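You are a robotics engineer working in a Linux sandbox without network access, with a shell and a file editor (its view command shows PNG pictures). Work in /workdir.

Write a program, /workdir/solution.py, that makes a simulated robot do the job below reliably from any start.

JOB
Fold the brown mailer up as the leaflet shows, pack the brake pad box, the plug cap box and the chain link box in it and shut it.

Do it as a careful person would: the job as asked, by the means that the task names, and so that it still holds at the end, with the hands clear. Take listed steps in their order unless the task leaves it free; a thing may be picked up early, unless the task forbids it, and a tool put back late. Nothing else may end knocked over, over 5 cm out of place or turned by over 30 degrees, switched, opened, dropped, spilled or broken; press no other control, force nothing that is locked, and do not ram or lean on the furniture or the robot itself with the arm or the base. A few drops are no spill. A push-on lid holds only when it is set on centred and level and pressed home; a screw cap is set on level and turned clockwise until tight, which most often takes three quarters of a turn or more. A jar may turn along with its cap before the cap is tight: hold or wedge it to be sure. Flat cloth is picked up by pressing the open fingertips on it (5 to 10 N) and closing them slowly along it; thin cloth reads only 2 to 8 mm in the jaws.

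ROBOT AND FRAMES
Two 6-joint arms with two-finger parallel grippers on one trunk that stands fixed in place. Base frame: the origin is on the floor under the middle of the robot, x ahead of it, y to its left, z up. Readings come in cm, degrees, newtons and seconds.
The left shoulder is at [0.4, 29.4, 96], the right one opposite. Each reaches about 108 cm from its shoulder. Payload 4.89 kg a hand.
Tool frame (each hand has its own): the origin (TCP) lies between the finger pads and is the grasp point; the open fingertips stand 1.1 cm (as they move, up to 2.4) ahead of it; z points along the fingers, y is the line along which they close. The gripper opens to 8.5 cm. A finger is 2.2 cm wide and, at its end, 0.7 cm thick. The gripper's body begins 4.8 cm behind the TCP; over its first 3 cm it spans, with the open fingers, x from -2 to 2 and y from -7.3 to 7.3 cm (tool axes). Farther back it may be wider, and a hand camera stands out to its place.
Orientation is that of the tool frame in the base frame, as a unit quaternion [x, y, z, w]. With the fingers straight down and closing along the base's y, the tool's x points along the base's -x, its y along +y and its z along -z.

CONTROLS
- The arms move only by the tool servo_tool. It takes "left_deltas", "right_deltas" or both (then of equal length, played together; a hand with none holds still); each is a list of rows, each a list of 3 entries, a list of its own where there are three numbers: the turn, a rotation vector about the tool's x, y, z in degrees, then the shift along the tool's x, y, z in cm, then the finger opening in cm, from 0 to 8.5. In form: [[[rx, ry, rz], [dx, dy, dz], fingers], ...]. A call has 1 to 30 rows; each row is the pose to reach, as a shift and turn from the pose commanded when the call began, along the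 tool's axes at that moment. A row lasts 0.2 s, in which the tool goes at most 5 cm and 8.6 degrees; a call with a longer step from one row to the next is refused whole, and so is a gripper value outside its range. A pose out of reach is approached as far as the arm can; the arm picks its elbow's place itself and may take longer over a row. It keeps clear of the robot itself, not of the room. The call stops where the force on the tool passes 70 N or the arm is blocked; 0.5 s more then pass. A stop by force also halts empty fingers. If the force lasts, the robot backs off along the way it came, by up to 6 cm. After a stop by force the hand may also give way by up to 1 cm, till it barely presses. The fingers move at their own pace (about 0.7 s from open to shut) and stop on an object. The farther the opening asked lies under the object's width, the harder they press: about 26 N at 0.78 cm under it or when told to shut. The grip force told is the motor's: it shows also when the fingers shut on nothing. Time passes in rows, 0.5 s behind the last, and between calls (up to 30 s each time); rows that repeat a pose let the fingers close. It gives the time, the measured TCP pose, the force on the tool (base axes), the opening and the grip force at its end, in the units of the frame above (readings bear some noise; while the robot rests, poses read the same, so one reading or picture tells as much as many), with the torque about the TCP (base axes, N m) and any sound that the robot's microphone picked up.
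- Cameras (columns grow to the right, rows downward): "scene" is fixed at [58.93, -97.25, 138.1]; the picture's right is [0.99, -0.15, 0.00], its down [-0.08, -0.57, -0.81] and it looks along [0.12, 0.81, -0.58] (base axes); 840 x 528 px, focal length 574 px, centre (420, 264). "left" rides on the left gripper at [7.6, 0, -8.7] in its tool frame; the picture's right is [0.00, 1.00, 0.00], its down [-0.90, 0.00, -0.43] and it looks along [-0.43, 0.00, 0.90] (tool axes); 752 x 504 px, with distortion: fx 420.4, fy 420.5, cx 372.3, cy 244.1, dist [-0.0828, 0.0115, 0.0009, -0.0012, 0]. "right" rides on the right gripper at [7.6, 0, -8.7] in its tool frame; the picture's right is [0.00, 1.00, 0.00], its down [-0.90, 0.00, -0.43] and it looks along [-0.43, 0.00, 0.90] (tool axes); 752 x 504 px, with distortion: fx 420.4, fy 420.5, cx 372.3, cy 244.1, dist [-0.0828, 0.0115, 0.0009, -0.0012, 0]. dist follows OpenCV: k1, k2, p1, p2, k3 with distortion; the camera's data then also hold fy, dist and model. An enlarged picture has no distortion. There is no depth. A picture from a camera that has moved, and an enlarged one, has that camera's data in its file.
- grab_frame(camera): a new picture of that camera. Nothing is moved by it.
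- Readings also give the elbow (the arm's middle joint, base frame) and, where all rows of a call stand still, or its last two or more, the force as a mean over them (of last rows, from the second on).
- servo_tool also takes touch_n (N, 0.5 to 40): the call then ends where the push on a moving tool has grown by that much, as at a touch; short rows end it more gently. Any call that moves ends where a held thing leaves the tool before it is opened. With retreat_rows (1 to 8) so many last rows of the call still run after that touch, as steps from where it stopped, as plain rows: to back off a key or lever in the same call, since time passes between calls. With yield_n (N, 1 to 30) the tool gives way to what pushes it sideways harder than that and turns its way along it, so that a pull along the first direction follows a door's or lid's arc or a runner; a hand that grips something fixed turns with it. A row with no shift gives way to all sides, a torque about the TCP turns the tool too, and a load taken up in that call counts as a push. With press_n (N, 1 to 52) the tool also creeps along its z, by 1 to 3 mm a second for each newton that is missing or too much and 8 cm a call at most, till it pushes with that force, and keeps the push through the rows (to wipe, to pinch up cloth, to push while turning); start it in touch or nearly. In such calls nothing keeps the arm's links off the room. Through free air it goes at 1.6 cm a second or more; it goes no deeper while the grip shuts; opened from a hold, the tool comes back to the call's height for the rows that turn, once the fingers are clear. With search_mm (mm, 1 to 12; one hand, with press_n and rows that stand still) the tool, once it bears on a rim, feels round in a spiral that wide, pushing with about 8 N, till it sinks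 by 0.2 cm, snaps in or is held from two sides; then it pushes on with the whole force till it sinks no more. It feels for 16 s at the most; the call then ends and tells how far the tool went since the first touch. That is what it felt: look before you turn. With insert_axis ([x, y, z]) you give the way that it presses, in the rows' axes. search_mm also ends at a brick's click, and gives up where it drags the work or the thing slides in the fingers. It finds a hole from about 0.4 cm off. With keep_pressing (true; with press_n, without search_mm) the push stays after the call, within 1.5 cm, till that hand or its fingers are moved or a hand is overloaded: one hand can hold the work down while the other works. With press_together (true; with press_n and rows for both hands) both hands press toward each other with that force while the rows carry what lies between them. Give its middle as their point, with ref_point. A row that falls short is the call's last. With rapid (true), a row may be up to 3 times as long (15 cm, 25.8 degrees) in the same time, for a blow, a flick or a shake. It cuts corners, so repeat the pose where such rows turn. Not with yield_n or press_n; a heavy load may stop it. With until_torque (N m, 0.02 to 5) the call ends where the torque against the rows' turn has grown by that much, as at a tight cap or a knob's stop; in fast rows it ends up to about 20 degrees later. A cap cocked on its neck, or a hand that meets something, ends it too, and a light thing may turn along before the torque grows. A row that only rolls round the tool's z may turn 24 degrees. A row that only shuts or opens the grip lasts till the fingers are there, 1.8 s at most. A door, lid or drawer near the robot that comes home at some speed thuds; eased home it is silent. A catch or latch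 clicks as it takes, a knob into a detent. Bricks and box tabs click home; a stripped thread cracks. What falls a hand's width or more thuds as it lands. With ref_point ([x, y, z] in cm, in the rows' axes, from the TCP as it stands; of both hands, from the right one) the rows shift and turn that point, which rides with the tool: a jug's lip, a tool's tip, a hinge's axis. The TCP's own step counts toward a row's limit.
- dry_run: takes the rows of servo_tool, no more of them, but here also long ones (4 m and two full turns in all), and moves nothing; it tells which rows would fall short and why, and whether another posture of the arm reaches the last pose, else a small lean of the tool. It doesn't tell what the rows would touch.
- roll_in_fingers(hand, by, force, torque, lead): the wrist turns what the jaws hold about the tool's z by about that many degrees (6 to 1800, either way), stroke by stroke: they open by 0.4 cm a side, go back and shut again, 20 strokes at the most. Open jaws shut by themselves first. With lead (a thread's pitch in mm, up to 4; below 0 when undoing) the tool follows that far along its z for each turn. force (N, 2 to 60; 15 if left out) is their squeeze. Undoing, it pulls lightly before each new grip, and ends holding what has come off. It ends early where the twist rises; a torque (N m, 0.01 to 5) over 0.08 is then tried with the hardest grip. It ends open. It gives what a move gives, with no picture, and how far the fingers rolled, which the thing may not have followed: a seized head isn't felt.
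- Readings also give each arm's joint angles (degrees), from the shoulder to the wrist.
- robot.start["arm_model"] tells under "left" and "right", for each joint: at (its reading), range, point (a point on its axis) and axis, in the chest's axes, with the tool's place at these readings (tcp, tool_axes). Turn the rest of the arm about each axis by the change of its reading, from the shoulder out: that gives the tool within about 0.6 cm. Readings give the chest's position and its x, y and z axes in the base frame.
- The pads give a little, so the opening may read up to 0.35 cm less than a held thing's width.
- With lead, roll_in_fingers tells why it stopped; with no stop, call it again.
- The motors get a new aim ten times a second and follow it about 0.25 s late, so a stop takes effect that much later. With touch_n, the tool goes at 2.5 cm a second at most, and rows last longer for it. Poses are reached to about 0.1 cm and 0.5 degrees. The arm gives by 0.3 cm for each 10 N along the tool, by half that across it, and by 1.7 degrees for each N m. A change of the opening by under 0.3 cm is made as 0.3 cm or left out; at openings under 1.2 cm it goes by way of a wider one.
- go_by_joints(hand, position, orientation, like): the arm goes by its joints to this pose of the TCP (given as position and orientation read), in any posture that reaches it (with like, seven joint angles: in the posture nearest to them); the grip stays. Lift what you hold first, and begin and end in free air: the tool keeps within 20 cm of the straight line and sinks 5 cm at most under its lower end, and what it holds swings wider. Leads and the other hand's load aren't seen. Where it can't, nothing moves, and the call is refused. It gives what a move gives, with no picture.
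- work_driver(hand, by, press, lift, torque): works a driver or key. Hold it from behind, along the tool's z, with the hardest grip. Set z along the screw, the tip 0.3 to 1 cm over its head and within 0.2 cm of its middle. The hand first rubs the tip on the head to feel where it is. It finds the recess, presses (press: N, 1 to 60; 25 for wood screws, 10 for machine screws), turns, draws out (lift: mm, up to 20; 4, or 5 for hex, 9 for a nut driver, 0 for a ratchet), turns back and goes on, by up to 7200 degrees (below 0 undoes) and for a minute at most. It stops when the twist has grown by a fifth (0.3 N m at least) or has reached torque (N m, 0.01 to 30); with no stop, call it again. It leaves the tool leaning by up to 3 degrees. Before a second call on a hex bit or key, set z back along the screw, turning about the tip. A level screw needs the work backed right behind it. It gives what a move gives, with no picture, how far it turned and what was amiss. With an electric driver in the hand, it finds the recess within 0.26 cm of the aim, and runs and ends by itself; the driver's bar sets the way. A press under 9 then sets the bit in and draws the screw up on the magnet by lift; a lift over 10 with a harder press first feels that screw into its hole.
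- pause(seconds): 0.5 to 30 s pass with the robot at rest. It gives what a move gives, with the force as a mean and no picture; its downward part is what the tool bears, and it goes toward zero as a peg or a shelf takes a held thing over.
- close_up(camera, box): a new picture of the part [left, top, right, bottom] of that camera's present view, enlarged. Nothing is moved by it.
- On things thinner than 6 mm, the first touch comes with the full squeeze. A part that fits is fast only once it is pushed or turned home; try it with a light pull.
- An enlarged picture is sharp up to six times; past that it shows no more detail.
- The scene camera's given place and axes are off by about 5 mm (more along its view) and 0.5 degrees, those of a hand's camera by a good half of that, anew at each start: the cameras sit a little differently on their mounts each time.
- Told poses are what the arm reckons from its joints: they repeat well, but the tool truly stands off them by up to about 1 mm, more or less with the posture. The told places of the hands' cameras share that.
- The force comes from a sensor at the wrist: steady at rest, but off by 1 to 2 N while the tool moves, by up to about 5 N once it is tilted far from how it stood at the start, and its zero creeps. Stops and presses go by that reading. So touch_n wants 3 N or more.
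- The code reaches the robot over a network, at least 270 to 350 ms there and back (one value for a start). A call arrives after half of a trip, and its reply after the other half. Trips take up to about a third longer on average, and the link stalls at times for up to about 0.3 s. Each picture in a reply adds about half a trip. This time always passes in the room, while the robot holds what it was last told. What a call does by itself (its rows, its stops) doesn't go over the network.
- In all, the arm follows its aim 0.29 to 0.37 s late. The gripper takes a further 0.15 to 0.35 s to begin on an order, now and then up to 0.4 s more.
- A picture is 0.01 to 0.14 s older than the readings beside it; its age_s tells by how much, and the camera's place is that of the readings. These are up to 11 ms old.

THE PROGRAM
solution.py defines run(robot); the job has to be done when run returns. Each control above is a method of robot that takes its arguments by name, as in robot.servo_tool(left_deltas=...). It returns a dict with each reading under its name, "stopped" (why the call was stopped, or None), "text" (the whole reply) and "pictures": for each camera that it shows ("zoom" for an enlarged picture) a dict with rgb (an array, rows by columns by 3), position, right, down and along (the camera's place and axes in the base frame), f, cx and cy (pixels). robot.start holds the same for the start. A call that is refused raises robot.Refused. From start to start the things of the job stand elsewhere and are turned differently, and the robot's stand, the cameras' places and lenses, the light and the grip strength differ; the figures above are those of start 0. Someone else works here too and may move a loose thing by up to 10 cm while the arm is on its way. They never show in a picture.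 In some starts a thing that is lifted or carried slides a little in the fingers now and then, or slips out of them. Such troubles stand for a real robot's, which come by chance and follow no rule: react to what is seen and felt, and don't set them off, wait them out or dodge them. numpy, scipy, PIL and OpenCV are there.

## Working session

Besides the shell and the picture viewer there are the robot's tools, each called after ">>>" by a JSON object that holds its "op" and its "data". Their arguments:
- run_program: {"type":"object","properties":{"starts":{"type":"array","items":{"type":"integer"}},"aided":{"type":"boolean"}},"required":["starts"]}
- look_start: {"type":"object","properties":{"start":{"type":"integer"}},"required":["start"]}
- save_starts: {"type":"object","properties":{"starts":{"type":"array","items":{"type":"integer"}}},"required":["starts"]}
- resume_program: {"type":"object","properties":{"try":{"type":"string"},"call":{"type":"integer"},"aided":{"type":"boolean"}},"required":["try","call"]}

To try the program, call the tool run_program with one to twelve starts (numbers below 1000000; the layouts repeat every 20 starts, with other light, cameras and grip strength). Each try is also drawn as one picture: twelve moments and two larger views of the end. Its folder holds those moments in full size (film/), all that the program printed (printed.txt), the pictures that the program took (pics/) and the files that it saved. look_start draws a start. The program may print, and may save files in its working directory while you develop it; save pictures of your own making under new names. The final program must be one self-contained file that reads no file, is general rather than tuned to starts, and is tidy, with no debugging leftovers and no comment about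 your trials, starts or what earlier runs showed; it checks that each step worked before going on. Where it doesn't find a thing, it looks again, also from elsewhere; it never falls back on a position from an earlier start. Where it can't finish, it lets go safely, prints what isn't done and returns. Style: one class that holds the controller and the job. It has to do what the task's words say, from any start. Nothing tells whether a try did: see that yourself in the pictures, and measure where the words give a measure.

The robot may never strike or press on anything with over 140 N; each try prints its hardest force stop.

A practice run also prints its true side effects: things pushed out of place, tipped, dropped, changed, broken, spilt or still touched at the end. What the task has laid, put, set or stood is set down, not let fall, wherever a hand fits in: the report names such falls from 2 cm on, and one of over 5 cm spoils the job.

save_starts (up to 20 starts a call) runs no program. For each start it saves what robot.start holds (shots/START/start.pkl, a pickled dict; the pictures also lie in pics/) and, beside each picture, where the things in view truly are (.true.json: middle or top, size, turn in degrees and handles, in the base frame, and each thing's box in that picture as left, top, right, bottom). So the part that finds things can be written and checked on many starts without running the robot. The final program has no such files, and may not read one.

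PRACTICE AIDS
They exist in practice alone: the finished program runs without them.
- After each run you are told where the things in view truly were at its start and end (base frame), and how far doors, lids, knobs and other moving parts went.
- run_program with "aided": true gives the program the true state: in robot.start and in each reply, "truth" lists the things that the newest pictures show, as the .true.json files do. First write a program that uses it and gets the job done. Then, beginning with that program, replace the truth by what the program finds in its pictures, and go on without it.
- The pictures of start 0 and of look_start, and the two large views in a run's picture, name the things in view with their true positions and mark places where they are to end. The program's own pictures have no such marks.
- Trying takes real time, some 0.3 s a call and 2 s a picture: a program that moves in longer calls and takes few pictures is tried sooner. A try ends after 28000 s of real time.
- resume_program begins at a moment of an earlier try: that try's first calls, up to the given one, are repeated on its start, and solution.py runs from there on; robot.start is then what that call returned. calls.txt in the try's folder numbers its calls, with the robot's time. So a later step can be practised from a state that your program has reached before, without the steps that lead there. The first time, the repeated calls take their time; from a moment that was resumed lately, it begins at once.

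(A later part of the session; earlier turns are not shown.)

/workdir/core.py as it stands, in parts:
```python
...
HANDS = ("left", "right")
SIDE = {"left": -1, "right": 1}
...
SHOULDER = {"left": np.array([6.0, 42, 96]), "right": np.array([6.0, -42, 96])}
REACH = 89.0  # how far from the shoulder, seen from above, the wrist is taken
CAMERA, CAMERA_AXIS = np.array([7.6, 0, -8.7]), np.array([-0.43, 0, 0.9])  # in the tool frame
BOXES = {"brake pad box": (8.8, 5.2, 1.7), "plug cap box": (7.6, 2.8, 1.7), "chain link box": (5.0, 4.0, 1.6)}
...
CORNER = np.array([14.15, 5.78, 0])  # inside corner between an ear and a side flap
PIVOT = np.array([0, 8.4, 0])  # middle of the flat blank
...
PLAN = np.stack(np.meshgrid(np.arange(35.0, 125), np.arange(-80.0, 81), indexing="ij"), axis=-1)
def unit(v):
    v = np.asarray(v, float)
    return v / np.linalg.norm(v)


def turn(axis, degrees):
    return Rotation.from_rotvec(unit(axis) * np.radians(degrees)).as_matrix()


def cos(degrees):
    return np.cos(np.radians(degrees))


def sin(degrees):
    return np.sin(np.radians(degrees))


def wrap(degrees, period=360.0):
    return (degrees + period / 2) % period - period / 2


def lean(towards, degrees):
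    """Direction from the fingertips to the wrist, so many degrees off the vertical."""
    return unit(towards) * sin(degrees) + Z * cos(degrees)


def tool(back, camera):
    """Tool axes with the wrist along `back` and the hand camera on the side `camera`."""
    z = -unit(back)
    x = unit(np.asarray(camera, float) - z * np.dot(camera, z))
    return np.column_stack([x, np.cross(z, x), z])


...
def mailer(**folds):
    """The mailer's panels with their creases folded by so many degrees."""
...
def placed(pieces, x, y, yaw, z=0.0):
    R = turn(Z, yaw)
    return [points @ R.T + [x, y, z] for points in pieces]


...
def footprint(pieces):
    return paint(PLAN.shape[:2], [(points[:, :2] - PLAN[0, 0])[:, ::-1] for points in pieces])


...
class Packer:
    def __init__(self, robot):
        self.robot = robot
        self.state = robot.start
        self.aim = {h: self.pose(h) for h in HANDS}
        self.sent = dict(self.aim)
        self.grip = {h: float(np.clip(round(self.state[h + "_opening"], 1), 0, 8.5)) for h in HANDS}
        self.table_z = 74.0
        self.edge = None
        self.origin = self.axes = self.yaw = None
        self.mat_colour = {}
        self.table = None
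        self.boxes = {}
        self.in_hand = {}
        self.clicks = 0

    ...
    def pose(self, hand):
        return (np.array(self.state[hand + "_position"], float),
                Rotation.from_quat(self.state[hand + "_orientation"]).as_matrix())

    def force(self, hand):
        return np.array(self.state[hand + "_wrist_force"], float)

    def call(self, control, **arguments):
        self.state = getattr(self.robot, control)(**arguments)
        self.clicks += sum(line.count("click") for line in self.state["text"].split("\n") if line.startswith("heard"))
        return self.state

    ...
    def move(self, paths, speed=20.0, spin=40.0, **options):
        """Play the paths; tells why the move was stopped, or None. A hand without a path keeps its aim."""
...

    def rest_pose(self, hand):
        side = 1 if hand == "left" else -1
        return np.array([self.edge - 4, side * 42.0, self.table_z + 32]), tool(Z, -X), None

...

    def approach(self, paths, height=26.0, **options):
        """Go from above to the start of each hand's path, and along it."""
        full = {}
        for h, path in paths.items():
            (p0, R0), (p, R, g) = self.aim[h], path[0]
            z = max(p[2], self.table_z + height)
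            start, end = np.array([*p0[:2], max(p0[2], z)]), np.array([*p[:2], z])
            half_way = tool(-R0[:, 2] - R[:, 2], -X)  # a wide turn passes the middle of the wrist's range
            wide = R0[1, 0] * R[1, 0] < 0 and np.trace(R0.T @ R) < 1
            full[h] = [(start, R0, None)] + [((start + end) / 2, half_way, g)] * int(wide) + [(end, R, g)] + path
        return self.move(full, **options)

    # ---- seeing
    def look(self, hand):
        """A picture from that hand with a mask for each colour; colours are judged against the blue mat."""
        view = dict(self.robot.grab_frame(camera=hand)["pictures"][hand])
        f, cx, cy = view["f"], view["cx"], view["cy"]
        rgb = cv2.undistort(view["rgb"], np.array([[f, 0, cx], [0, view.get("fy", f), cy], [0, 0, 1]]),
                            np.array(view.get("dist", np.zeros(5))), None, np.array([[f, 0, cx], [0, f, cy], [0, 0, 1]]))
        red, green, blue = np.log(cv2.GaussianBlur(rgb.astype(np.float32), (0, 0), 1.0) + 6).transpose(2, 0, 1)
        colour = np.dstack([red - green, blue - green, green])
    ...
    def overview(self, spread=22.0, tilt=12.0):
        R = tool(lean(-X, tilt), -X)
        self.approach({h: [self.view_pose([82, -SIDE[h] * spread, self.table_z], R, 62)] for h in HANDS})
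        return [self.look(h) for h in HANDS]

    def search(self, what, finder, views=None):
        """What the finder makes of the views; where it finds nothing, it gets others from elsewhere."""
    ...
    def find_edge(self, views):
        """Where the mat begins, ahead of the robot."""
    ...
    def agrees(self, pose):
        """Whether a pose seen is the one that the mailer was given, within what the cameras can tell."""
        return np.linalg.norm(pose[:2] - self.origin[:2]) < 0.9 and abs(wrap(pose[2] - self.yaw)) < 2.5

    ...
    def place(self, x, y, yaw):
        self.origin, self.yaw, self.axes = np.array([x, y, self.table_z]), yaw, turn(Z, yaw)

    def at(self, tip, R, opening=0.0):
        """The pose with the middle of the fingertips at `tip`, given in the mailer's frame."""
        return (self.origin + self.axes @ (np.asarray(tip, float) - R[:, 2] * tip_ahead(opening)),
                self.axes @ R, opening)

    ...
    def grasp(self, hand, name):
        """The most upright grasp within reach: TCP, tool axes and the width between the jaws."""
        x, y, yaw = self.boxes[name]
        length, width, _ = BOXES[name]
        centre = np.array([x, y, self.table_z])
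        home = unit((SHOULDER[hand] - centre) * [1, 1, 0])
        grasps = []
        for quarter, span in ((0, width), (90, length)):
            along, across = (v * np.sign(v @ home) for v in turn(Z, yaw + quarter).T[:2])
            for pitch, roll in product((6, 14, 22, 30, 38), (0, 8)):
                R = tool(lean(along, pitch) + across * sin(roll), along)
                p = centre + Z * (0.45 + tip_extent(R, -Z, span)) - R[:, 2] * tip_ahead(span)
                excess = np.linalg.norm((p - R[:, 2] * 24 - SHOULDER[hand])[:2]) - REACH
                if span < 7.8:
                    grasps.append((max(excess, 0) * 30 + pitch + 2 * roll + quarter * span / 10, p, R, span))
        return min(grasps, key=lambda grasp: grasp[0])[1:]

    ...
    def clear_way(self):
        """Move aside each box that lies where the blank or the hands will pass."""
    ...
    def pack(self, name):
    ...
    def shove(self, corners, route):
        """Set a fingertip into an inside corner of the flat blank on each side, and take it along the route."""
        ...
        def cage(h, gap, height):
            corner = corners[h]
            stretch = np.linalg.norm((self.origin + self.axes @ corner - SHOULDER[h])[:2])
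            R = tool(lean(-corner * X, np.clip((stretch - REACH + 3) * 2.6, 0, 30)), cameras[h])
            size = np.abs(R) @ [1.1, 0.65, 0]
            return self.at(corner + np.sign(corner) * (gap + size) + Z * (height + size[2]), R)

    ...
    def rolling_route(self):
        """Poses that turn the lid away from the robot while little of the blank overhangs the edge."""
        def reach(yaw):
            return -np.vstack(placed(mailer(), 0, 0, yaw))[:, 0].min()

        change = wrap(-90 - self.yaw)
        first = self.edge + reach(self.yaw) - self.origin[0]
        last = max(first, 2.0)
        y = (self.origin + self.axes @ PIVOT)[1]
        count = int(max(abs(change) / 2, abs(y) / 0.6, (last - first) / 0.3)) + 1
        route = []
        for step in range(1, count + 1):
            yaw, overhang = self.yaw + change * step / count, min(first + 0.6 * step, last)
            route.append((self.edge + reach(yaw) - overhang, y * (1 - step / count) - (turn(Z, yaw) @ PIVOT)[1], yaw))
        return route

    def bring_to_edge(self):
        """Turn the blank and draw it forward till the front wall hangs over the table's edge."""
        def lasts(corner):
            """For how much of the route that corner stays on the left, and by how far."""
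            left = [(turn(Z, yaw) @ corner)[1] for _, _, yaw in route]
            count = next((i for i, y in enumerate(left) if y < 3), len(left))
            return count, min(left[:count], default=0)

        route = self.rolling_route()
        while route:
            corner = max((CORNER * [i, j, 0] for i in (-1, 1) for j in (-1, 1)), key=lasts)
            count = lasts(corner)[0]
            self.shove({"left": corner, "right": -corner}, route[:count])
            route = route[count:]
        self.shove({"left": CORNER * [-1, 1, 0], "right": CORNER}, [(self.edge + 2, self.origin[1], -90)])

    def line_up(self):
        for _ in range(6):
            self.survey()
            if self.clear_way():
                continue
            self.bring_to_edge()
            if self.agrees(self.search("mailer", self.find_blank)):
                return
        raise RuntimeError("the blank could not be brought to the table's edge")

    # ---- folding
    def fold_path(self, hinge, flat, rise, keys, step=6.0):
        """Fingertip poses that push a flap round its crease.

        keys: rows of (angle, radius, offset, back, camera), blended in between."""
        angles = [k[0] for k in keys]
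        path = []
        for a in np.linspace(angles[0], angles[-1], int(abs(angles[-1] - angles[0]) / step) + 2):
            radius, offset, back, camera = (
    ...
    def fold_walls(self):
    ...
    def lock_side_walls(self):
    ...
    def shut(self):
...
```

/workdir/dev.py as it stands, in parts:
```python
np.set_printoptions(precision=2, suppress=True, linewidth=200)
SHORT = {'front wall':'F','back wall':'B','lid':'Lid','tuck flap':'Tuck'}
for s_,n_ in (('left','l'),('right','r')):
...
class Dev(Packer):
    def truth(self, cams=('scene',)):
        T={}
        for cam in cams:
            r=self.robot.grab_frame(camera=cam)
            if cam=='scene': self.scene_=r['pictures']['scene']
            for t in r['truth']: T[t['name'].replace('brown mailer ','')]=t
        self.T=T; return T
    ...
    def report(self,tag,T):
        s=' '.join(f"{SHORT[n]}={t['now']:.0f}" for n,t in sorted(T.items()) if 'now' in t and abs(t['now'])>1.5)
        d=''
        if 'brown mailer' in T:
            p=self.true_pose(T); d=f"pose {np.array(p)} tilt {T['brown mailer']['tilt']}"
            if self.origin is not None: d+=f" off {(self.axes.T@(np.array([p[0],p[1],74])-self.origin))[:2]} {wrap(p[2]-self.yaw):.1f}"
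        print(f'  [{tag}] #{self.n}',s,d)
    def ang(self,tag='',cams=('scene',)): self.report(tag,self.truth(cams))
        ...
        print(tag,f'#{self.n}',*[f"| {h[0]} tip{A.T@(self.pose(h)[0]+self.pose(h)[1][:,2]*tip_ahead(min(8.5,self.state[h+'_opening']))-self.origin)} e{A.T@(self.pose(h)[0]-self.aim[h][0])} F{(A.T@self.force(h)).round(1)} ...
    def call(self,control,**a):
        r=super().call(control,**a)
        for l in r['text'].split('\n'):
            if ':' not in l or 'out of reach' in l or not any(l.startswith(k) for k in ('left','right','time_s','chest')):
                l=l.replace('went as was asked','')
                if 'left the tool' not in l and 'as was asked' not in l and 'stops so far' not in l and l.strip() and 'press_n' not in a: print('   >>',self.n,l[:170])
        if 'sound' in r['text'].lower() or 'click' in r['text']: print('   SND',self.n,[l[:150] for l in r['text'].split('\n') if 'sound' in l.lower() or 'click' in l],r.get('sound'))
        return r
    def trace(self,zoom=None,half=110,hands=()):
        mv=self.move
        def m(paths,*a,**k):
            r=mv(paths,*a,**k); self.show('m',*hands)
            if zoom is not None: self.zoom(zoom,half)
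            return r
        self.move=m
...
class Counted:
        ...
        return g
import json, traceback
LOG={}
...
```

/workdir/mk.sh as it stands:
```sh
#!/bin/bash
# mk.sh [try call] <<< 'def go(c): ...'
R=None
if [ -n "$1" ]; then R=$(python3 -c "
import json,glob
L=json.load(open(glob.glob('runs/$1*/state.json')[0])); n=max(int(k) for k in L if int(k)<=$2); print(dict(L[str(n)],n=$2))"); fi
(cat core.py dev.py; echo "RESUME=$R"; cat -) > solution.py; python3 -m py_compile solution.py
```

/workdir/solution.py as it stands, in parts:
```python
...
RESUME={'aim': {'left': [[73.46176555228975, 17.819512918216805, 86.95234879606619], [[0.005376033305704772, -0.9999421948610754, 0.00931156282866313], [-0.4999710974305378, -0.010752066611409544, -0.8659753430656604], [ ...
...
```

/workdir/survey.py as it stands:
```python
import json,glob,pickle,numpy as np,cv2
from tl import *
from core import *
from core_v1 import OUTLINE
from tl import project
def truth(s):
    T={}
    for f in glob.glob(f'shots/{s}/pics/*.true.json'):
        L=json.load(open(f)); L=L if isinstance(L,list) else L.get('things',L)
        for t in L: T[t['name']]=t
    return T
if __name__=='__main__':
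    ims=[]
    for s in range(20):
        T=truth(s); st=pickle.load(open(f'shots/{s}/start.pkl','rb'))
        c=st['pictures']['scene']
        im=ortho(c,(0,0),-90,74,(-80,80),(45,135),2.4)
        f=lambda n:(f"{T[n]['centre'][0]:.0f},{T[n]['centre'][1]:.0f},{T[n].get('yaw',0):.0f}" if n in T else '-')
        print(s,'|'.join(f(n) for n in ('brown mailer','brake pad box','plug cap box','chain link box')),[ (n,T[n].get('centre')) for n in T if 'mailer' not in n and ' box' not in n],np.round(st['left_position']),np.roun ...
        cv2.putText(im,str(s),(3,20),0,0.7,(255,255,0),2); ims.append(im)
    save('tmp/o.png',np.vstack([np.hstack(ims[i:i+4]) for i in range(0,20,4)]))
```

```bash
cd /workdir && cat > fake.py <<'EOF'
"""kinematic stand-in: reach, joint limits, hand distance"""
import sys,pickle,inspect
from survey import truth
from core import *
def rot(a,t):
    K=np.array([[0,-a[2],a[1]],[a[2],0,-a[0]],[-a[1],a[0],0]]); return np.eye(3)+np.sin(t)*K+(1-np.cos(t))*K@K
class Arm:
    def __init__(s,m):
        I=[0,1,3,4,5,6]; s.at=np.radians(np.array(m['at'])[I]); s.rng=np.radians(np.array(m['range'])[I]); s.P=np.array(m['point'])[I]+[0,0,96]; s.A=np.array([unit(m['axis'][i]) for i in I])
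        s.tcp=np.array(m['tcp'])+[0,0,96]; s.R0=Rotation.from_matrix(np.array(m['tool_axes']).T).as_matrix(); s.q=s.at.copy()
    def fk(s,q):
        R=np.eye(3);t=np.zeros(3);P=[];A=[]
        for p,a,d in zip(s.P,s.A,q-s.at):
            P.append(R@p+t);A.append(R@a);S=rot(a,d);t=t+R@(p-S@p);R=R@S
        return R@s.tcp+t,R@s.R0,np.array(P),np.array(A)
    def ik(s,p,R):
        for i in range(40):
            c,C,P,A=s.fk(s.q); D=R@C.T; w=0.5*np.array([D[2,1]-D[1,2],D[0,2]-D[2,0],D[1,0]-D[0,1]]); e=np.r_[p-c,w*20]
            if np.abs(e).max()<0.01: break
            J=np.vstack([np.cross(A,c-P).T,A.T*20]); dq=J.T@np.linalg.solve(J@J.T+0.5*np.eye(6),e)
            s.q=np.clip(s.q+dq*min(1,0.2/np.abs(dq).max()),s.rng[:,0],s.rng[:,1])
        s.pts=np.vstack([np.linspace(a,b,5) for a,b in ((P[2],P[3]),(P[3],P[4]),(P[4],P[5]),(P[5],c-C[:,2]*6))])
        return np.linalg.norm(e)
class Fake:
    Refused=KeyError
    def __init__(s,st):
        s.start=st; s.st=dict(st,text='',stopped=None); s.arms={h:Arm(st['arm_model'][h]) for h in HANDS}; s.log={}; s.n=0; s.t=0
        for h,a in s.arms.items(): a.ik(a.tcp,a.R0)
    def servo_tool(s,**k):
        s.n+=1; fr=[f.function for f in inspect.stack()[1:8]]; name=next(f for f in fr if f not in('call','move','approach','shift','rest','insist'))
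        base={h:(np.array(s.st[h+'_position']),Rotation.from_quat(s.st[h+'_orientation']).as_matrix()) for h in HANDS}
        n=len(k.get('left_deltas') or k['right_deltas']); s.t+=n*0.2+1
        for i in range(n):
            for h in HANDS:
                if h+'_deltas' not in k: continue
                r,d,g=k[h+'_deltas'][i]; p=base[h][0]+base[h][1]@d; R=base[h][1]@Rotation.from_rotvec(r,degrees=True).as_matrix()
                a=s.arms[h]; e=a.ik(p,R); q=np.degrees(a.q)
                L=s.log.setdefault(name,[0,180,0,90,999]); L[0]=max(L[0],e); L[1]=min(L[1],q[2]); L[2]=max(L[2],abs(q[5])); L[3]=min(L[3],abs(q[4]),180-abs(q[4]))
                s.st[h+'_position']=p; s.st[h+'_orientation']=Rotation.from_matrix(R).as_quat(); s.st[h+'_opening']=g
            L[4]=min(L[4],np.linalg.norm(s.arms['left'].pts[:,None]-s.arms['right'].pts[None],axis=-1).min())
        return dict(s.st)
class FP(Packer):
    def look(s,h): return None
    def holds(s,h,w): return True
    def feel_table(s): pass
    def find_box(s,n,v,floor=0): return s.boxes[n] if not floor else np.array([*s.origin[:2],0])
    def find_blank(s,v): return np.array([*s.origin[:2],s.yaw,74])
    def find_tray(s,v,**k): return np.array([*s.origin[:2],s.yaw,k.get('tuck',0)])
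    def survey(s): s.overview()
    def felt(s,*a,**k): return True
def setup(n,blank=None,edge=None):
    st=pickle.load(open(f'shots/{n}/start.pkl','rb')); T=truth(n); c=FP(Fake(st))
    class R: start=st; grab_frame=staticmethod(lambda camera:st)
    v=Packer(R); views=[v.look(h) for h in HANDS]; c.edge=edge or v.find_edge(views)
    t=T['brown mailer']; c.place(*(blank or (*t['centre'][:2],t['yaw'])))
    c.boxes={b:np.array([*T[b]['centre'][:2],T[b]['yaw']]) for b in BOXES}
    c.table=((PLAN[...,0]>c.edge)&(PLAN[...,1]>-55)&(PLAN[...,1]<50)).astype(np.uint8); c.mat=c.table&~footprint(placed(mailer(),*c.origin[:2],c.yaw))&(PLAN[...,0]<103)
    return c
def report(c,all=False):
    return ' '.join(f"[{k} e{L[0]:.1f} el{L[1]:.0f} r{L[2]:.0f} s{L[3]:.0f} d{L[4]:.0f}]" for k,L in c.robot.log.items() if all or L[0]>0.15 or L[1]<18 or L[2]>165 or L[3]<18 or L[4]<14)
if __name__=='__main__':
    for n in eval(sys.argv[1]):
        c=setup(n); b0={k:v.copy() for k,v in c.boxes.items()}
        try:
            c.line_up(); parked=[(k[:4],v[:2].tolist()) for k,v in c.boxes.items() if abs(v-b0[k]).max()>0]
            if len(sys.argv)>2: c.fold_walls(); c.lock_side_walls()
            else: c.place(c.edge+8,0,-90)
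            for b in BOXES: c.pack(b)
            if len(sys.argv)>2: c.shut()
        except RuntimeError as e: print('ERR',e)
        print(n,parked,c.robot.n,round(c.robot.t),report(c,len(sys.argv)>3))
EOF
time python3 fake.py "[9]" full all; time python3 fake.py "range(20)"
```

```text
9 [('brak', [84.0, 31.0]), ('plug', [91.0, -37.0])] 164 510 [overview e0.0 el47 r22 s88 d31] [pick e0.0 el39 r62 s80 d44] [carry e0.0 el47 r54 s82 d43] [set_down e0.0 el65 r25 s87 d42] [clear_way e0.0 el55 r15 s89 d61] [shove e0.0 el54 r19 s88 d30] [fold_walls e0.0 el81 r20 s87 d33] [hold e0.0 el76 r87 s38 d30] [tip_blank e0.0 el90 r67 s84 d32] [raise_back_wall e0.0 el41 r92 s35 d21] [release e0.0 el90 r87 s78 d18] [crease_back_wall e0.0 el55 r109 s35 d23] [fold_front_wall e0.0 el72 r68 s37 d14] [fold_ear e0.0 el86 r23 s38 d18] [right_wall e0.0 el81 r24 s35 d24] [raise_side_wall e0.0 el90 r18 s35 d18] [roll_side_wall e0.0 el90 r19 s88 d16] [squeeze e0.0 el83 r91 s30 d16] [lock_side_walls e0.0 el69 r18 s90 d18] [move_box_in e0.0 el83 r18 s90 d18] [let_go e0.0 el80 r17 s90 d18] [pack e0.0 el74 r25 s88 d43] [shut e0.0 el34 r66 s43 d22] [pinch_side_wall e0.0 el78 r17 s90 d52] [fold_wing e0.0 el73 r91 s30 d22] [leave_wing e0.0 el84 r92 s30 d15] [fold_tuck e0.0 el28 r80 s31 d15] [back_up e0.0 el47 r63 s31 d19] [shut_lid e0.0 el58 r69 s75 d18]
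0 [('brak', [80.0, 31.0])] 61 159 
1 [('plug', [91.0, -30.0])] 60 154 
2 [('brak', [85.0, 31.0]), ('plug', [70.0, -42.0])] 70 171 
3 [('brak', [88.0, 31.0]), ('chai', [88.0, -29.0])] 70 181 
4 [('chai', [65.0, -32.0])] 62 166 
5 [('brak', [68.0, 34.0]), ('plug', [64.0, -46.0])] 71 178 
6 [('plug', [70.0, -33.0])] 61 155 
7 [('plug', [72.0, -34.0]), ('chai', [91.0, -32.0])] 71 179 
8 [('plug', [80.0, -35.0])] 61 159 
9 [('brak', [84.0, 31.0]), ('plug', [91.0, -37.0])] 70 178 
10 [('plug', [78.0, -36.0]), ('chai', [90.0, -35.0])] 70 175 
11 [('plug', [65.0, -33.0]), ('chai', [90.0, -29.0])] 72 193 
12 [('plug', [79.0, -32.0]), ('chai', [69.0, -38.0])] 70 174 
13 [('brak', [70.0, 34.0]), ('plug', [91.0, -34.0])] 70 176 
14 [] 50 132 
15 [('brak', [80.0, 31.0]), ('plug', [65.0, -37.0])] 71 179 
16 [('plug', [69.0, -33.0]), ('chai', [84.0, -33.0])] 71 179 
17 [('chai', [76.0, -31.0])] 60 151 
18 [('brak', [78.0, 39.0]), ('plug', [71.0, -34.0]), ('chai', [83.0, -34.0])] 88 236 [shove e19.2 el2 r84 s79 d13]
19 [('plug', [83.0, -41.0])] 62 173 
real	0m2.646s
user	0m2.530s
sys	0m0.131s

real	0m16.536s
user	0m16.449s
sys	0m0.404s
```

```bash
cd /workdir && cat > t.py <<'EOF'
from fake import *
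c=setup(18); c.clear_way(); c.overview()
sh=c.shove; mv=c.move
def m(paths,**k):
    c.robot.log.clear(); r=mv(paths,**k); print('   ',[ (h,paths[h][-1][0].round(0)) for h in paths],report(c,True)); return r
c.move=m
def f(corners,route):
    print(corners['left'],np.round(route[0]),np.round(route[-1])); sh(corners,route)
c.shove=f; c.bring_to_edge()
EOF
python3 t.py
```

```text
[14.15  5.78  0.  ] [88.  7. 73.] [ 82.  -4. -10.]
    [('left', array([84., 25., 78.])), ('right', array([ 91., -10.,  78.]))] [m e19.2 el2 r60 s80 d33]
    [('left', array([85., 24., 76.])), ('right', array([90., -8., 77.]))] [m e13.2 el2 r60 s80 d31]
    [('left', array([96.,  1., 76.])), ('right', array([65., -7., 76.]))] [m e5.3 el2 r84 s79 d17]
    [('left', array([97.,  1., 78.])), ('right', array([65., -7., 78.]))] [m e0.0 el34 r84 s87 d18]
[-14.15   5.78   0.  ] [ 82.  -4. -12.] [ 70.  -0. -90.]
    [('left', array([67.,  7., 78.])), ('right', array([ 95., -14.,  78.]))] [m e0.0 el34 r84 s81 d13]
    [('left', array([68.,  6., 76.])), ('right', array([ 94., -13.,  76.]))] [m e0.0 el45 r70 s83 d22]
    [('left', array([77., 15., 76.])), ('right', array([ 63., -15.,  76.]))] [m e0.0 el46 r80 s83 d23]
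    [('left', array([77., 16., 78.])), ('right', array([ 63., -15.,  78.]))] [m e0.0 el74 r80 s90 d34]
[-14.15   5.78   0.  ] [ 65.  -0. -90.] [ 65.  -0. -90.]
    [('left', array([78., 16., 78.])), ('right', array([ 78., -16.,  78.]))] [m e0.0 el70 r80 s90 d32]
    [('left', array([77., 15., 76.])), ('right', array([ 77., -15.,  76.]))] [m e0.0 el72 r11 s90 d30]
    [('left', array([72., 15., 76.])), ('right', array([ 72., -15.,  76.]))] [m e0.0 el75 r11 s90 d30]
    [('left', array([72., 15., 78.])), ('right', array([ 72., -15.,  78.]))] [m e0.0 el84 r11 s90 d31]
```

```bash
cd /workdir && python3 - <<'EOF'
s=open('core.py').read()
s=s.replace('''            corner = corners[h]
            stretch = np.linalg.norm((self.origin + self.axes @ corner - SHOULDER[h])[:2])
            R = tool(lean(-corner * X, np.clip((stretch - REACH + 3) * 2.6, 0, 30)), cameras[h])
''','''            corner = corners[h]
            home = (self.axes.T @ (SHOULDER[h] - self.origin) - corner) * [1, 1, 0]
            inward = np.where(home * corner < 0, home, 0) - corner * 0.01
            R = tool(lean(inward, np.clip((np.linalg.norm(home) - REACH + 3) * 2.6, 0, 30)), cameras[h])
''')
a=s.index('    def bring_to_edge(self):'); b=s.index('    # ---- folding')
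s=s[:a]+'''    def turn_blank(self):
        """Take the blank along its route as far as one hold goes; tells whether that was all the way."""
        def lasts(corner):
            """For how much of the route that corner stays on the left, and by how far."""
            left = [(turn(Z, yaw) @ corner)[1] for _, _, yaw in route]
            count = next((i for i, y in enumerate(left) if y < 3), len(left))
            return count, min(left[:count], default=0)

        route = self.rolling_route()
        corner = max((CORNER * [i, j, 0] for i in (-1, 1) for j in (-1, 1)), key=lasts)
        count = lasts(corner)[0]
        self.shove({"left": corner, "right": -corner}, route[:count])
        return count == len(route)

    def line_up(self):
        """Turn the blank and draw it forward till its front wall hangs over the table's edge."""
        for _ in range(9):
            self.survey()
            if not self.clear_way() and self.turn_blank():
                self.shove({"left": CORNER * [-1, 1, 0], "right": CORNER}, [(self.edge + 2, self.origin[1], -90)])
                if self.agrees(self.search("mailer", self.find_blank)):
                    return
        raise RuntimeError("the blank could not be brought to the table's edge")

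'''+s[b:]
open('core.py','w').write(s)
EOF
cat > t.py <<'EOF'
from fake import *
for edge in (58,63.3):
  for y in (-20,0,12):
    for yaw in range(-180,180,30):
        c=setup(14,edge=edge); P=np.vstack(placed(mailer(),0,0,yaw)); x=81-(P[:,0].min()+P[:,0].max())/2
        x=max(x,edge-4-P[:,0].min())
        c.place(x,y-(turn(Z,yaw)@PIVOT)[1],yaw); c.clear_way=lambda:False; c.line_up()
        r=report(c)
        if r: print(edge,y,yaw,r)
EOF
python3 t.py; python3 fake.py "[4,11,18,19]"
```

```text
58 -20 30 [overview e68.3 el2 r112 s10 d16] [shove e28.5 el2 r83 s64 d19]
58 -20 60 [overview e61.5 el2 r43 s10 d17] [shove e40.0 el2 r81 s10 d21]
58 -20 90 [overview e51.6 el2 r92 s10 d19] [shove e28.0 el2 r95 s66 d18]
58 -20 120 [overview e26.4 el2 r33 s88 d19]
58 -20 150 [overview e31.6 el2 r36 s88 d19]
58 0 30 [overview e60.7 el2 r26 s74 d18] [shove e31.8 el31 r80 s77 d17]
58 0 60 [overview e34.3 el2 r80 s81 d19]
58 0 90 [overview e38.3 el2 r82 s82 d18]
58 0 120 [overview e34.3 el2 r80 s81 d19]
58 0 150 [overview e61.2 el2 r28 s70 d18] [shove e31.8 el31 r80 s77 d17]
58 12 30 [overview e23.7 el2 r31 s87 d18]
58 12 60 [overview e19.8 el2 r83 s83 d18]
58 12 90 [overview e20.2 el2 r84 s83 d18]
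58 12 120 [overview e46.6 el2 r80 s47 d19] [shove e31.8 el8 r80 s51 d18]
58 12 150 [overview e64.6 el2 r86 s40 d19] [shove e31.8 el2 r80 s44 d18]
63.3 -20 -180 [shove e0.0 el13 r80 s73 d19]
63.3 -20 0 [shove e0.0 el10 r95 s87 d19]
63.3 -20 30 [overview e53.8 el2 r175 s4 d22] [shove e38.2 el2 r175 s64 d20]
63.3 -20 60 [overview e63.3 el2 r44 s10 d18] [shove e52.0 el2 r81 s10 d22]
63.3 -20 90 [overview e76.1 el2 r175 s78 d28] [shove e57.6 el2 r175 s4 d20]
63.3 -20 120 [overview e25.6 el2 r32 s88 d17]
63.3 -20 150 [overview e21.2 el2 r34 s88 d17]
63.3 0 30 [overview e46.8 el2 r44 s35 d18] [shove e31.0 el6 r80 s73 d17]
63.3 0 60 [overview e65.6 el2 r85 s44 d18] [shove e31.0 el14 r80 s55 d17]
63.3 0 90 [overview e50.0 el2 r98 s17 d18] [shove e13.3 el2 r82 s71 d17]
63.3 0 120 [overview e65.7 el2 r85 s56 d18] [shove e31.0 el15 r80 s73 d17]
63.3 0 150 [overview e46.8 el2 r54 s45 d18] [shove e31.0 el6 r80 s73 d17]
63.3 12 30 [overview e32.7 el2 r30 s87 d18]
63.3 12 60 [overview e33.9 el2 r84 s83 d18]
63.3 12 90 [overview e45.9 el2 r86 s19 d15]
63.3 12 120 [overview e65.4 el2 r104 s10 d19] [shove e24.1 el2 r80 s66 d17]
63.3 12 150 [overview e49.0 el2 r111 s10 d19] [shove e27.6 el2 r80 s65 d18]
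4 [('chai', [65.0, -32.0])] 62 166 
11 [('plug', [65.0, -33.0]), ('chai', [90.0, -29.0])] 72 193 
18 [('brak', [78.0, 39.0]), ('plug', [71.0, -34.0]), ('chai', [83.0, -34.0])] 89 240 [overview e34.7 el2 r84 s83 d18]
19 [('plug', [83.0, -41.0])] 62 173 
```

```bash
cd /workdir && python3 - <<'EOF'
s=open('core.py').read()
a=s.index('    def rest_pose(self'); b=s.index('    # ---- seeing')
s=s[:a]+'''    def above(self, hand, p, R, z):
        """The point over p at height z at least, drawn in as far as the arm's reach asks."""
        p = np.array([*p[:2], max(p[2], z)])
        arm = p - R[:, 2] * WRIST - SHOULDER[hand]
        return p - unit(arm * [1, 1, 0]) * max(0, np.hypot(*arm[:2]) - np.sqrt(REACH ** 2 - arm[2] ** 2))

    def approach(self, paths, height=26.0):
        """Go from above to the start of each hand's path, and along it."""
        full = {}
        for h, path in paths.items():
            (p0, R0), (p, R, g) = self.aim[h], path[0]
            z = self.table_z + height
            start, end = self.above(h, p0, R0, z), self.above(h, p, R, z)
            half_way = tool(-R0[:, 2] - R[:, 2], -X)  # a wide turn passes the middle of the wrist's range
            wide = R0[1, 0] * R[1, 0] < 0 and np.trace(R0.T @ R) < 1
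            full[h] = [(start, R0, None)] + [((start + end) / 2, half_way, g)] * int(wide) + [(end, R, g)] + path
        self.move(full)

    def rest(self, *hands):
        self.approach({h: [(np.array([56.0, -SIDE[h] * 42, self.table_z + 32]), tool(Z, -X), None)] for h in hands})

'''+s[b:]
s=s.replace("CAMERA, CAMERA_AXIS =","WRIST = 24.0  # from the TCP back to the wrist\nCAMERA, CAMERA_AXIS =",1).replace("R[:, 2] * 24 -","R[:, 2] * WRIST -").replace("REACH = 89.0  # how far from the shoulder, seen from above, the wrist is taken","REACH = 89.5  # how far from the shoulder the wrist is taken")
open('core.py','w').write(s)
EOF
python3 t.py; python3 fake.py "[4,11,18,19]"; python3 fake.py "[0,9]" full
```

```text
58 -20 30 [overview e20.2 el2 r74 s79 d20] [shove e28.5 el2 r83 s64 d19]
58 -20 60 [overview e44.3 el2 r42 s10 d21] [shove e40.0 el2 r81 s10 d21]
58 -20 90 [overview e3.7 el2 r77 s81 d19] [shove e24.8 el2 r95 s67 d18]
58 12 120 [shove e0.0 el8 r80 s70 d18]
58 12 150 [overview e0.0 el11 r76 s80 d19] [shove e13.4 el2 r80 s66 d18]
63.3 -20 -180 [shove e0.0 el14 r80 s73 d19]
63.3 -20 0 [shove e0.0 el17 r95 s87 d20]
63.3 -20 30 [overview e32.6 el2 r75 s80 d20] [shove e38.2 el2 r83 s64 d21]
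63.3 -20 60 [overview e44.4 el2 r44 s10 d21] [shove e48.1 el2 r81 s10 d22]
63.3 -20 90 [overview e60.0 el2 r175 s82 d26] [shove e57.6 el2 r175 s13 d20]
63.3 0 30 [shove e0.0 el6 r80 s73 d17]
63.3 0 60 [shove e0.0 el14 r80 s74 d17]
63.3 0 90 [overview e0.0 el11 r83 s82 d18] [shove e13.3 el2 r82 s72 d17]
63.3 0 120 [shove e0.0 el15 r80 s73 d17]
63.3 0 150 [shove e0.0 el6 r80 s73 d17]
63.3 12 120 [overview e4.6 el2 r78 s81 d19] [shove e23.6 el2 r80 s66 d17]
63.3 12 150 [overview e20.5 el2 r77 s81 d19] [shove e27.0 el2 r80 s65 d18]
4 [('chai', [65.0, -32.0])] 62 166 
11 [('plug', [65.0, -33.0]), ('chai', [90.0, -29.0])] 72 193 
18 [('brak', [78.0, 39.0]), ('plug', [71.0, -34.0]), ('chai', [83.0, -34.0])] 89 240 
19 [('plug', [83.0, -41.0])] 62 172 
0 [('brak', [80.0, 31.0])] 155 491 
9 [('brak', [84.0, 31.0]), ('plug', [92.0, -37.0])] 164 511 
```

```bash
cd /workdir && python3 - <<'EOF'
s=open('core.py').read()
a=s.index('        count = int(max(abs(change) / 2'); b=s.index('    def line_up')
s=s[:a]+'''        route = []
        for step in range(1, int(max(abs(change) / 2 + abs(y) / 0.8, (last - first) / 0.3)) + 2):
            yaw = self.yaw + np.sign(change) * np.clip((step - abs(y) / 0.8) * 2, 0, abs(change))
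            middle, overhang = np.sign(y) * max(abs(y) - 0.8 * step, 0), min(first + 0.6 * step, last)
            route.append((self.edge + reach(yaw) - overhang, middle - (turn(Z, yaw) @ PIVOT)[1], yaw))
        return route

    def turn_blank(self):
        """Take the blank along its route as far as one hold goes; tells whether that was all the way."""
        def lasts(corner):
            """For how much of the route the hands stay uncrossed and within reach, and with what to spare."""
            spare = []
            for x, y, yaw in route:
                offset = (turn(Z, yaw) @ corner)[:2]
                stretch = max(np.linalg.norm([x, y] - SIDE[h] * offset - SHOULDER[h][:2]) for h in HANDS)
                spare.append(min(offset[1] - 2, REACH + 10.5 - stretch))
            count = next((i for i, margin in enumerate(spare) if margin < 0), len(spare))
            return count, min(spare[:count], default=0)

        route = self.rolling_route()
        corner = max((CORNER * [i, j, 0] for i in (-1, 1) for j in (-1, 1)), key=lasts)
        count = lasts(corner)[0]
        if not count:
            raise RuntimeError("the blank is out of reach")
        self.shove({"left": corner, "right": -corner}, route[:count])
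        return count == len(route)

'''+s[b:]
open('core.py','w').write(s)
EOF
sed -i 's/c.clear_way=lambda:False; c.line_up()/c.clear_way=lambda:False\n        try: c.line_up()\n        except RuntimeError as e: print(edge,y,yaw,e,c.origin,c.yaw)/' t.py
python3 t.py; python3 fake.py "range(20)"
```

```text
58 -20 30 the blank is out of reach [ 81.         -27.27461339  74.        ] 30
58 -20 60 [overview e44.5 el2 r44 s10 d22] [shove e34.6 el2 r80 s10 d18]
58 -20 90 [shove e19.9 el2 r113 s78 d18]
58 12 120 [shove e0.0 el9 r80 s72 d18]
63.3 -20 0 [shove e0.0 el17 r102 s84 d20]
63.3 -20 30 the blank is out of reach [ 81.57037921 -27.27461339  74.        ] 30
63.3 -20 60 [overview e43.7 el2 r36 s10 d25] [shove e48.1 el2 r87 s10 d18]
63.3 -20 90 [shove e19.9 el2 r93 s72 d16]
63.3 12 120 [shove e0.9 el2 r87 s71 d18]
63.3 12 150 [shove e0.0 el16 r87 s65 d18]
0 [('brak', [80.0, 31.0])] 61 162 
1 [('plug', [91.0, -30.0])] 60 155 
2 [('brak', [85.0, 31.0]), ('plug', [70.0, -42.0])] 70 172 
3 [('brak', [88.0, 31.0]), ('chai', [88.0, -29.0])] 70 180 
4 [('chai', [65.0, -33.0])] 63 169 
5 [('brak', [66.0, 35.0]), ('plug', [64.0, -46.0])] 71 180 
6 [('plug', [71.0, -34.0]), ('chai', [88.0, -35.0])] 71 180 
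7 [('plug', [70.0, -34.0]), ('chai', [92.0, -33.0])] 71 180 
8 [('plug', [80.0, -36.0])] 61 160 
9 [('brak', [84.0, 31.0]), ('plug', [92.0, -37.0])] 70 180 
10 [('brak', [88.0, 32.0]), ('plug', [78.0, -36.0]), ('chai', [90.0, -35.0])] 81 204 
11 [('plug', [65.0, -33.0]), ('chai', [90.0, -29.0])] 73 195 
12 [('plug', [76.0, -35.0]), ('chai', [88.0, -32.0])] 71 182 
13 [('brak', [70.0, 36.0]), ('plug', [92.0, -33.0])] 71 179 
14 [] 50 133 
15 [('brak', [80.0, 31.0]), ('plug', [65.0, -34.0])] 71 178 
16 [('plug', [70.0, -34.0]), ('chai', [84.0, -35.0])] 71 181 
17 [('chai', [76.0, -31.0])] 60 152 
18 [('plug', [70.0, -35.0]), ('chai', [82.0, -35.0])] 79 220 
19 [('plug', [83.0, -41.0])] 63 176 
```

```bash
cd /workdir && python3 - <<'EOF'
d=open('dev.py').read()
d=d[:d.index('import json, traceback')]
a=d.index('    def call(self'); b=d.index('    def trace(')
d=d[:a]+'''    def call(self,control,**a):
        r=super().call(control,**a)
        f=sys._getframe(1); names=[]
        while f and len(names)<2:
            if f.f_code.co_name not in ('call','move','_move','approach','shift','w'): names.append(f.f_code.co_name)
            f=f.f_back
        A=self.axes if self.axes is not None else np.eye(3)
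        TRACE.append(f"{self.n} {names[0]} "+' '.join(f"|{h[0]} F{(A.T@self.force(h)).round(1)} e{(A.T@(self.pose(h)[0]-self.aim[h][0])).round(1) if 0 else ''} g{r[h+'_opening']}" for h in HANDS if h+'_deltas' in a))
        for l in r['text'].split('\\n'):
            if 'out of reach' in l or not any(l.startswith(k) for k in ('left','right','time_s','chest')):
                if 'as was asked' not in l and 'stops so far' not in l and l.strip(): (TRACE.append if 'left the tool' in l and names[0] not in('carry','pick','set_down') else print)(f'   >> {self.n} {names[0]} {l[:150]}')
        return r
'''+d[b:]
d=d.replace("SHORT = {","import sys,pickle,base64,zlib,traceback,builtins\nOUT=[]; TRACE=[]\ndef print(*a,**k): OUT.append(' '.join(map(str,a))); TRACE.append(OUT[-1])\nSHORT = {",1)
d=d.replace("for t in r['truth']: T[","for t in r.get('truth',[]): T[")
d=d.replace("        print(f'  [{tag}] #{self.n}',s,d)","""        if tag.startswith('pack'): d+=''.join(f" {n[:5]}{self.axes.T@(np.array(T[n]['centre'])-self.origin)}{wrap(T[n].get('yaw',0)-self.yaw-90,180):.0f}" for n in BOXES if n in T and tag[5:9]==n[:4])
        print(f'  [{tag}] #{self.n}',s,d)""")
d+='''LOG={}
def snap(c): LOG[c.n]=zlib.compress(pickle.dumps({k:v for k,v in c.__dict__.items() if k not in('robot','state','T','scene_') and not callable(v)}))
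_mv=Packer.move
def _move(self,*a,**k):
    snap(self); r=_mv(self,*a,**k); snap(self); return r
Packer.move=_move
def watch(c,names,show=False):
    for n in names.split():
        def mk(f,n):
            def w(*a,**k):
                r=f(*a,**k); tag=n+' '+' '.join(str(x)[:5] for x in a if isinstance(x,(str,int)))
                if show: print('  ',tag,c.n,np.array(r) if isinstance(r,(np.ndarray,float)) else r)
                else: c.ang(tag)
                return r
            return w
        setattr(c,n,mk(getattr(c,n),n))
def run(robot):
    c=Dev(Counted(robot,RESUME[0] if RESUME else 0))
    if RESUME: c.__dict__.update(pickle.loads(zlib.decompress(base64.b64decode(RESUME[1])))); snap(c)
    try: go(c)
    except Exception: print(traceback.format_exc()[-600:]); builtins.print(OUT[-1][-150:])
    pickle.dump(LOG,open('state.pkl','wb')); open('log.txt','w').write('\\n'.join(OUT)+'\\n'); open('trace.txt','w').write('\\n'.join(TRACE)+'\\n')
'''
open('dev.py','w').write(d)
open('mk.sh','w').write('''#!/bin/bash
# mk.sh [try call] <<< 'def go(c): ...'
R=None
if [ -n "$1" ]; then R=$(python3 -c "
import pickle,glob,base64
L=pickle.load(open(glob.glob('runs/$1*/state.pkl')[0],'rb')); n=max(k for k in L if k<=$2); print(($2,base64.b64encode(L[n])))"); fi
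(cat core.py dev.py; echo "RESUME=$R"; cat -) > solution.py; python3 -m py_compile solution.py
''')
EOF
cat > full.py <<'EOF'
def go(c):
    watch(c,'shove crease_back_wall fold_front_wall fold_walls raise_side_wall roll_side_wall lock_side_walls pack leave_wing back_up shut_lid')
    watch(c,'find_blank find_box find_edge find_tray',True)
    c.line_up(); print('table',c.table_z)
    c.fold_walls(); c.lock_side_walls()
    for b in BOXES: c.pack(b)
    c.shut(); c.ang('end')
EOF
./mk.sh < full.py
```

```text
(no output)
```

>>> {"op": "run_program", "data": {"starts": [9], "aided": true}}

```text
start 9: the program ran to its end; ended at 132 s after 57 calls; force stops 0; side effects: none; picture: runs/029_start9/film.png
truly, at the start (base frame, cm): brown mailer middle [72.3, -11.1, 74.1], turned -89.0 degrees; brake pad box middle [83.0, 23.7, 74.8], turned 144.0 degrees; brown mailer inside top [72.7, -11.1, 74.3], turned -89.0 degrees; plug cap box middle [98.9, -36.7, 74.8], turned 36.0 degrees; chain link box middle [69.7, -45.1, 74.8], turned 106.0 degrees; brown mailer left inner wall middle [72.2, 8.7, 74.1], turned to 0.0 degrees (shut 90.0, open 0.0); brown mailer left wall top middle [72.2, 5.1, 74.1], turned to 0.0 degrees (shut 90.0, open 0.0); brown mailer left front ear middle [63.5, 0.4, 74.1], turned to -0.0 degrees (shut 90.0, open 0.0); brown mailer left outer wall middle [72.2, 1.5, 74.1], turned to -0.0 degrees (shut 90.0, open 0.0); brown mailer left back ear middle [81.0, 0.5, 74.1], turned to 0.0 degrees (shut 90.0, open 0.0); brown mailer front wall middle [63.5, -11.1, 74.1], turned to -0.0 degrees (shut 90.0, open 0.0); brown mailer right inner wall middle [72.5, -30.8, 74.1], turned to 0.0 degrees (shut 90.0, open 0.0);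 brown mailer right wall top middle [72.5, -27.2, 74.1], turned to 0.0 degrees (shut 90.0, open 0.0); brown mailer left lid wing middle [89.9, -0.3, 74.1], turned to 0.0 degrees (shut 90.0, open 0.0); brown mailer back wall middle [81.3, -11.0, 74.1], turned to -0.0 degrees (shut 90.0, open 0.0); brown mailer right front ear middle [63.7, -22.6, 74.1], turned to -0.0 degrees (shut 90.0, open 0.0)
truly, at the end (base frame, cm): brown mailer middle [72.3, -11.1, 74.2], turned -89.0 degrees; brake pad box middle [83.0, 23.7, 74.8], turned 144.0 degrees; brown mailer inside top [72.7, -11.1, 74.3], turned -89.0 degrees; plug cap box middle [98.9, -36.7, 74.8], turned 36.0 degrees; chain link box middle [69.7, -45.1, 74.8], turned 106.0 degrees; brown mailer right inner wall middle [72.5, -30.8, 74.2], turned to -0.0 degrees (shut 90.0, open 0.0); brown mailer right front ear middle [63.7, -22.6, 74.2], turned to 0.0 degrees (shut 90.0, open 0.0); brown mailer right wall top middle [72.5, -27.2, 74.2], turned to -0.0 degrees (shut 90.0, open 0.0); brown mailer right outer wall middle [72.5, -23.7, 74.2], turned to -0.0 degrees (shut 90.0, open 0.0); brown mailer front wall middle [63.5, -11.1, 74.1], turned to -0.0 degrees (shut 90.0, open 0.0); brown mailer right back ear middle [81.2, -22.5, 74.2], turned to -0.0 degrees (shut 90.0, open 0.0)
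truly, parts that move: brown mailer left inner wall turns from 90 (shut) to 0 (open) degrees: 0 at the start, 0 to 0 on the way, 0 at the end; brown mailer left wall top turns from 90 (shut) to 0 (open) degrees: 0 at the start, 0 to 0 on the way, -0 at the end; brown mailer left front ear turns from 90 (shut) to 0 (open) degrees: -0 at the start, -0 to -0 on the way, 0 at the end; brown mailer left outer wall turns from 90 (shut) to 0 (open) degrees: -0 at the start, -0 to -0 on the way, 0 at the end; brown mailer left back ear turns from 90 (shut) to 0 (open) degrees: 0 at the start, 0 to 0 on the way, 0 at the end; brown mailer front wall turns from 90 (shut) to 0 (open) degrees: -0 at the start, -0 to -0 on the way, -0 at the end; brown mailer right inner wall turns from 90 (shut) to 0 (open) degrees: 0 at the start, 0 to 0 on the way, -0 at the end; brown mailer right wall top turns from 90 (shut) to 0 (open) degrees: 0 at the start, 0 to 0 on the way, -0 at the end
e "solution.py", line 479, in pick
    raise RuntimeError(f"the {name} could not be picked up")
RuntimeError: the plug cap box could not be picked up
```

```bash
cd /workdir; cat $(ls -d runs/* | tail -1)/log.txt
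```

```text
   find_blank  3 [ 72.5  -11.44 270.06  73.62]
   find_edge  9 63.25000000000033
   find_box brake 9 [ 83.2   23.4  146.25]
   find_box plug  9 [ 99.   -37.2   36.25]
   find_box chain 9 [ 69.65 -45.3  107.5 ]
   find_box plug  11 None
   find_box plug  14 [ 99.05 -37.1   35.  ]
   find_box plug  17 None
   find_box plug  20 [ 99.   -37.05  36.25]
   find_box plug  23 None
   find_box plug  26 [ 99.25 -37.    35.  ]
   find_box plug  29 None
   find_box plug  32 [ 99.   -37.1   36.25]
   find_box plug  35 None
   find_box plug  38 [ 99.1  -37.    35.62]
   find_box plug  41 None
   find_box plug  44 [ 99.2 -37.   35. ]
   find_box plug  47 None
   find_box plug  50 [ 99.   -37.15  34.38]
   find_box plug  53 None
   find_box plug  56 [ 99.2 -37.   35. ]
Traceback (most recent call last):
  File "solution.py", line 939, in run
    try: go(c)
         ~~^^^
  File "solution.py", line 946, in go
    c.line_up(); print('table',c.table_z)
    ~~~~~~~~~^^
  File "solution.py", line 618, in line_up
    if not self.clear_way() and self.turn_blank():
           ~~~~~~~~~~~~~~^^
  File "solution.py", line 521, in clear_way
    hand = self.pick(name)
  File "solution.py", line 479, in pick
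    raise RuntimeError(f"the {name} could not be picked up")
RuntimeError: the plug cap box could not be picked up
```

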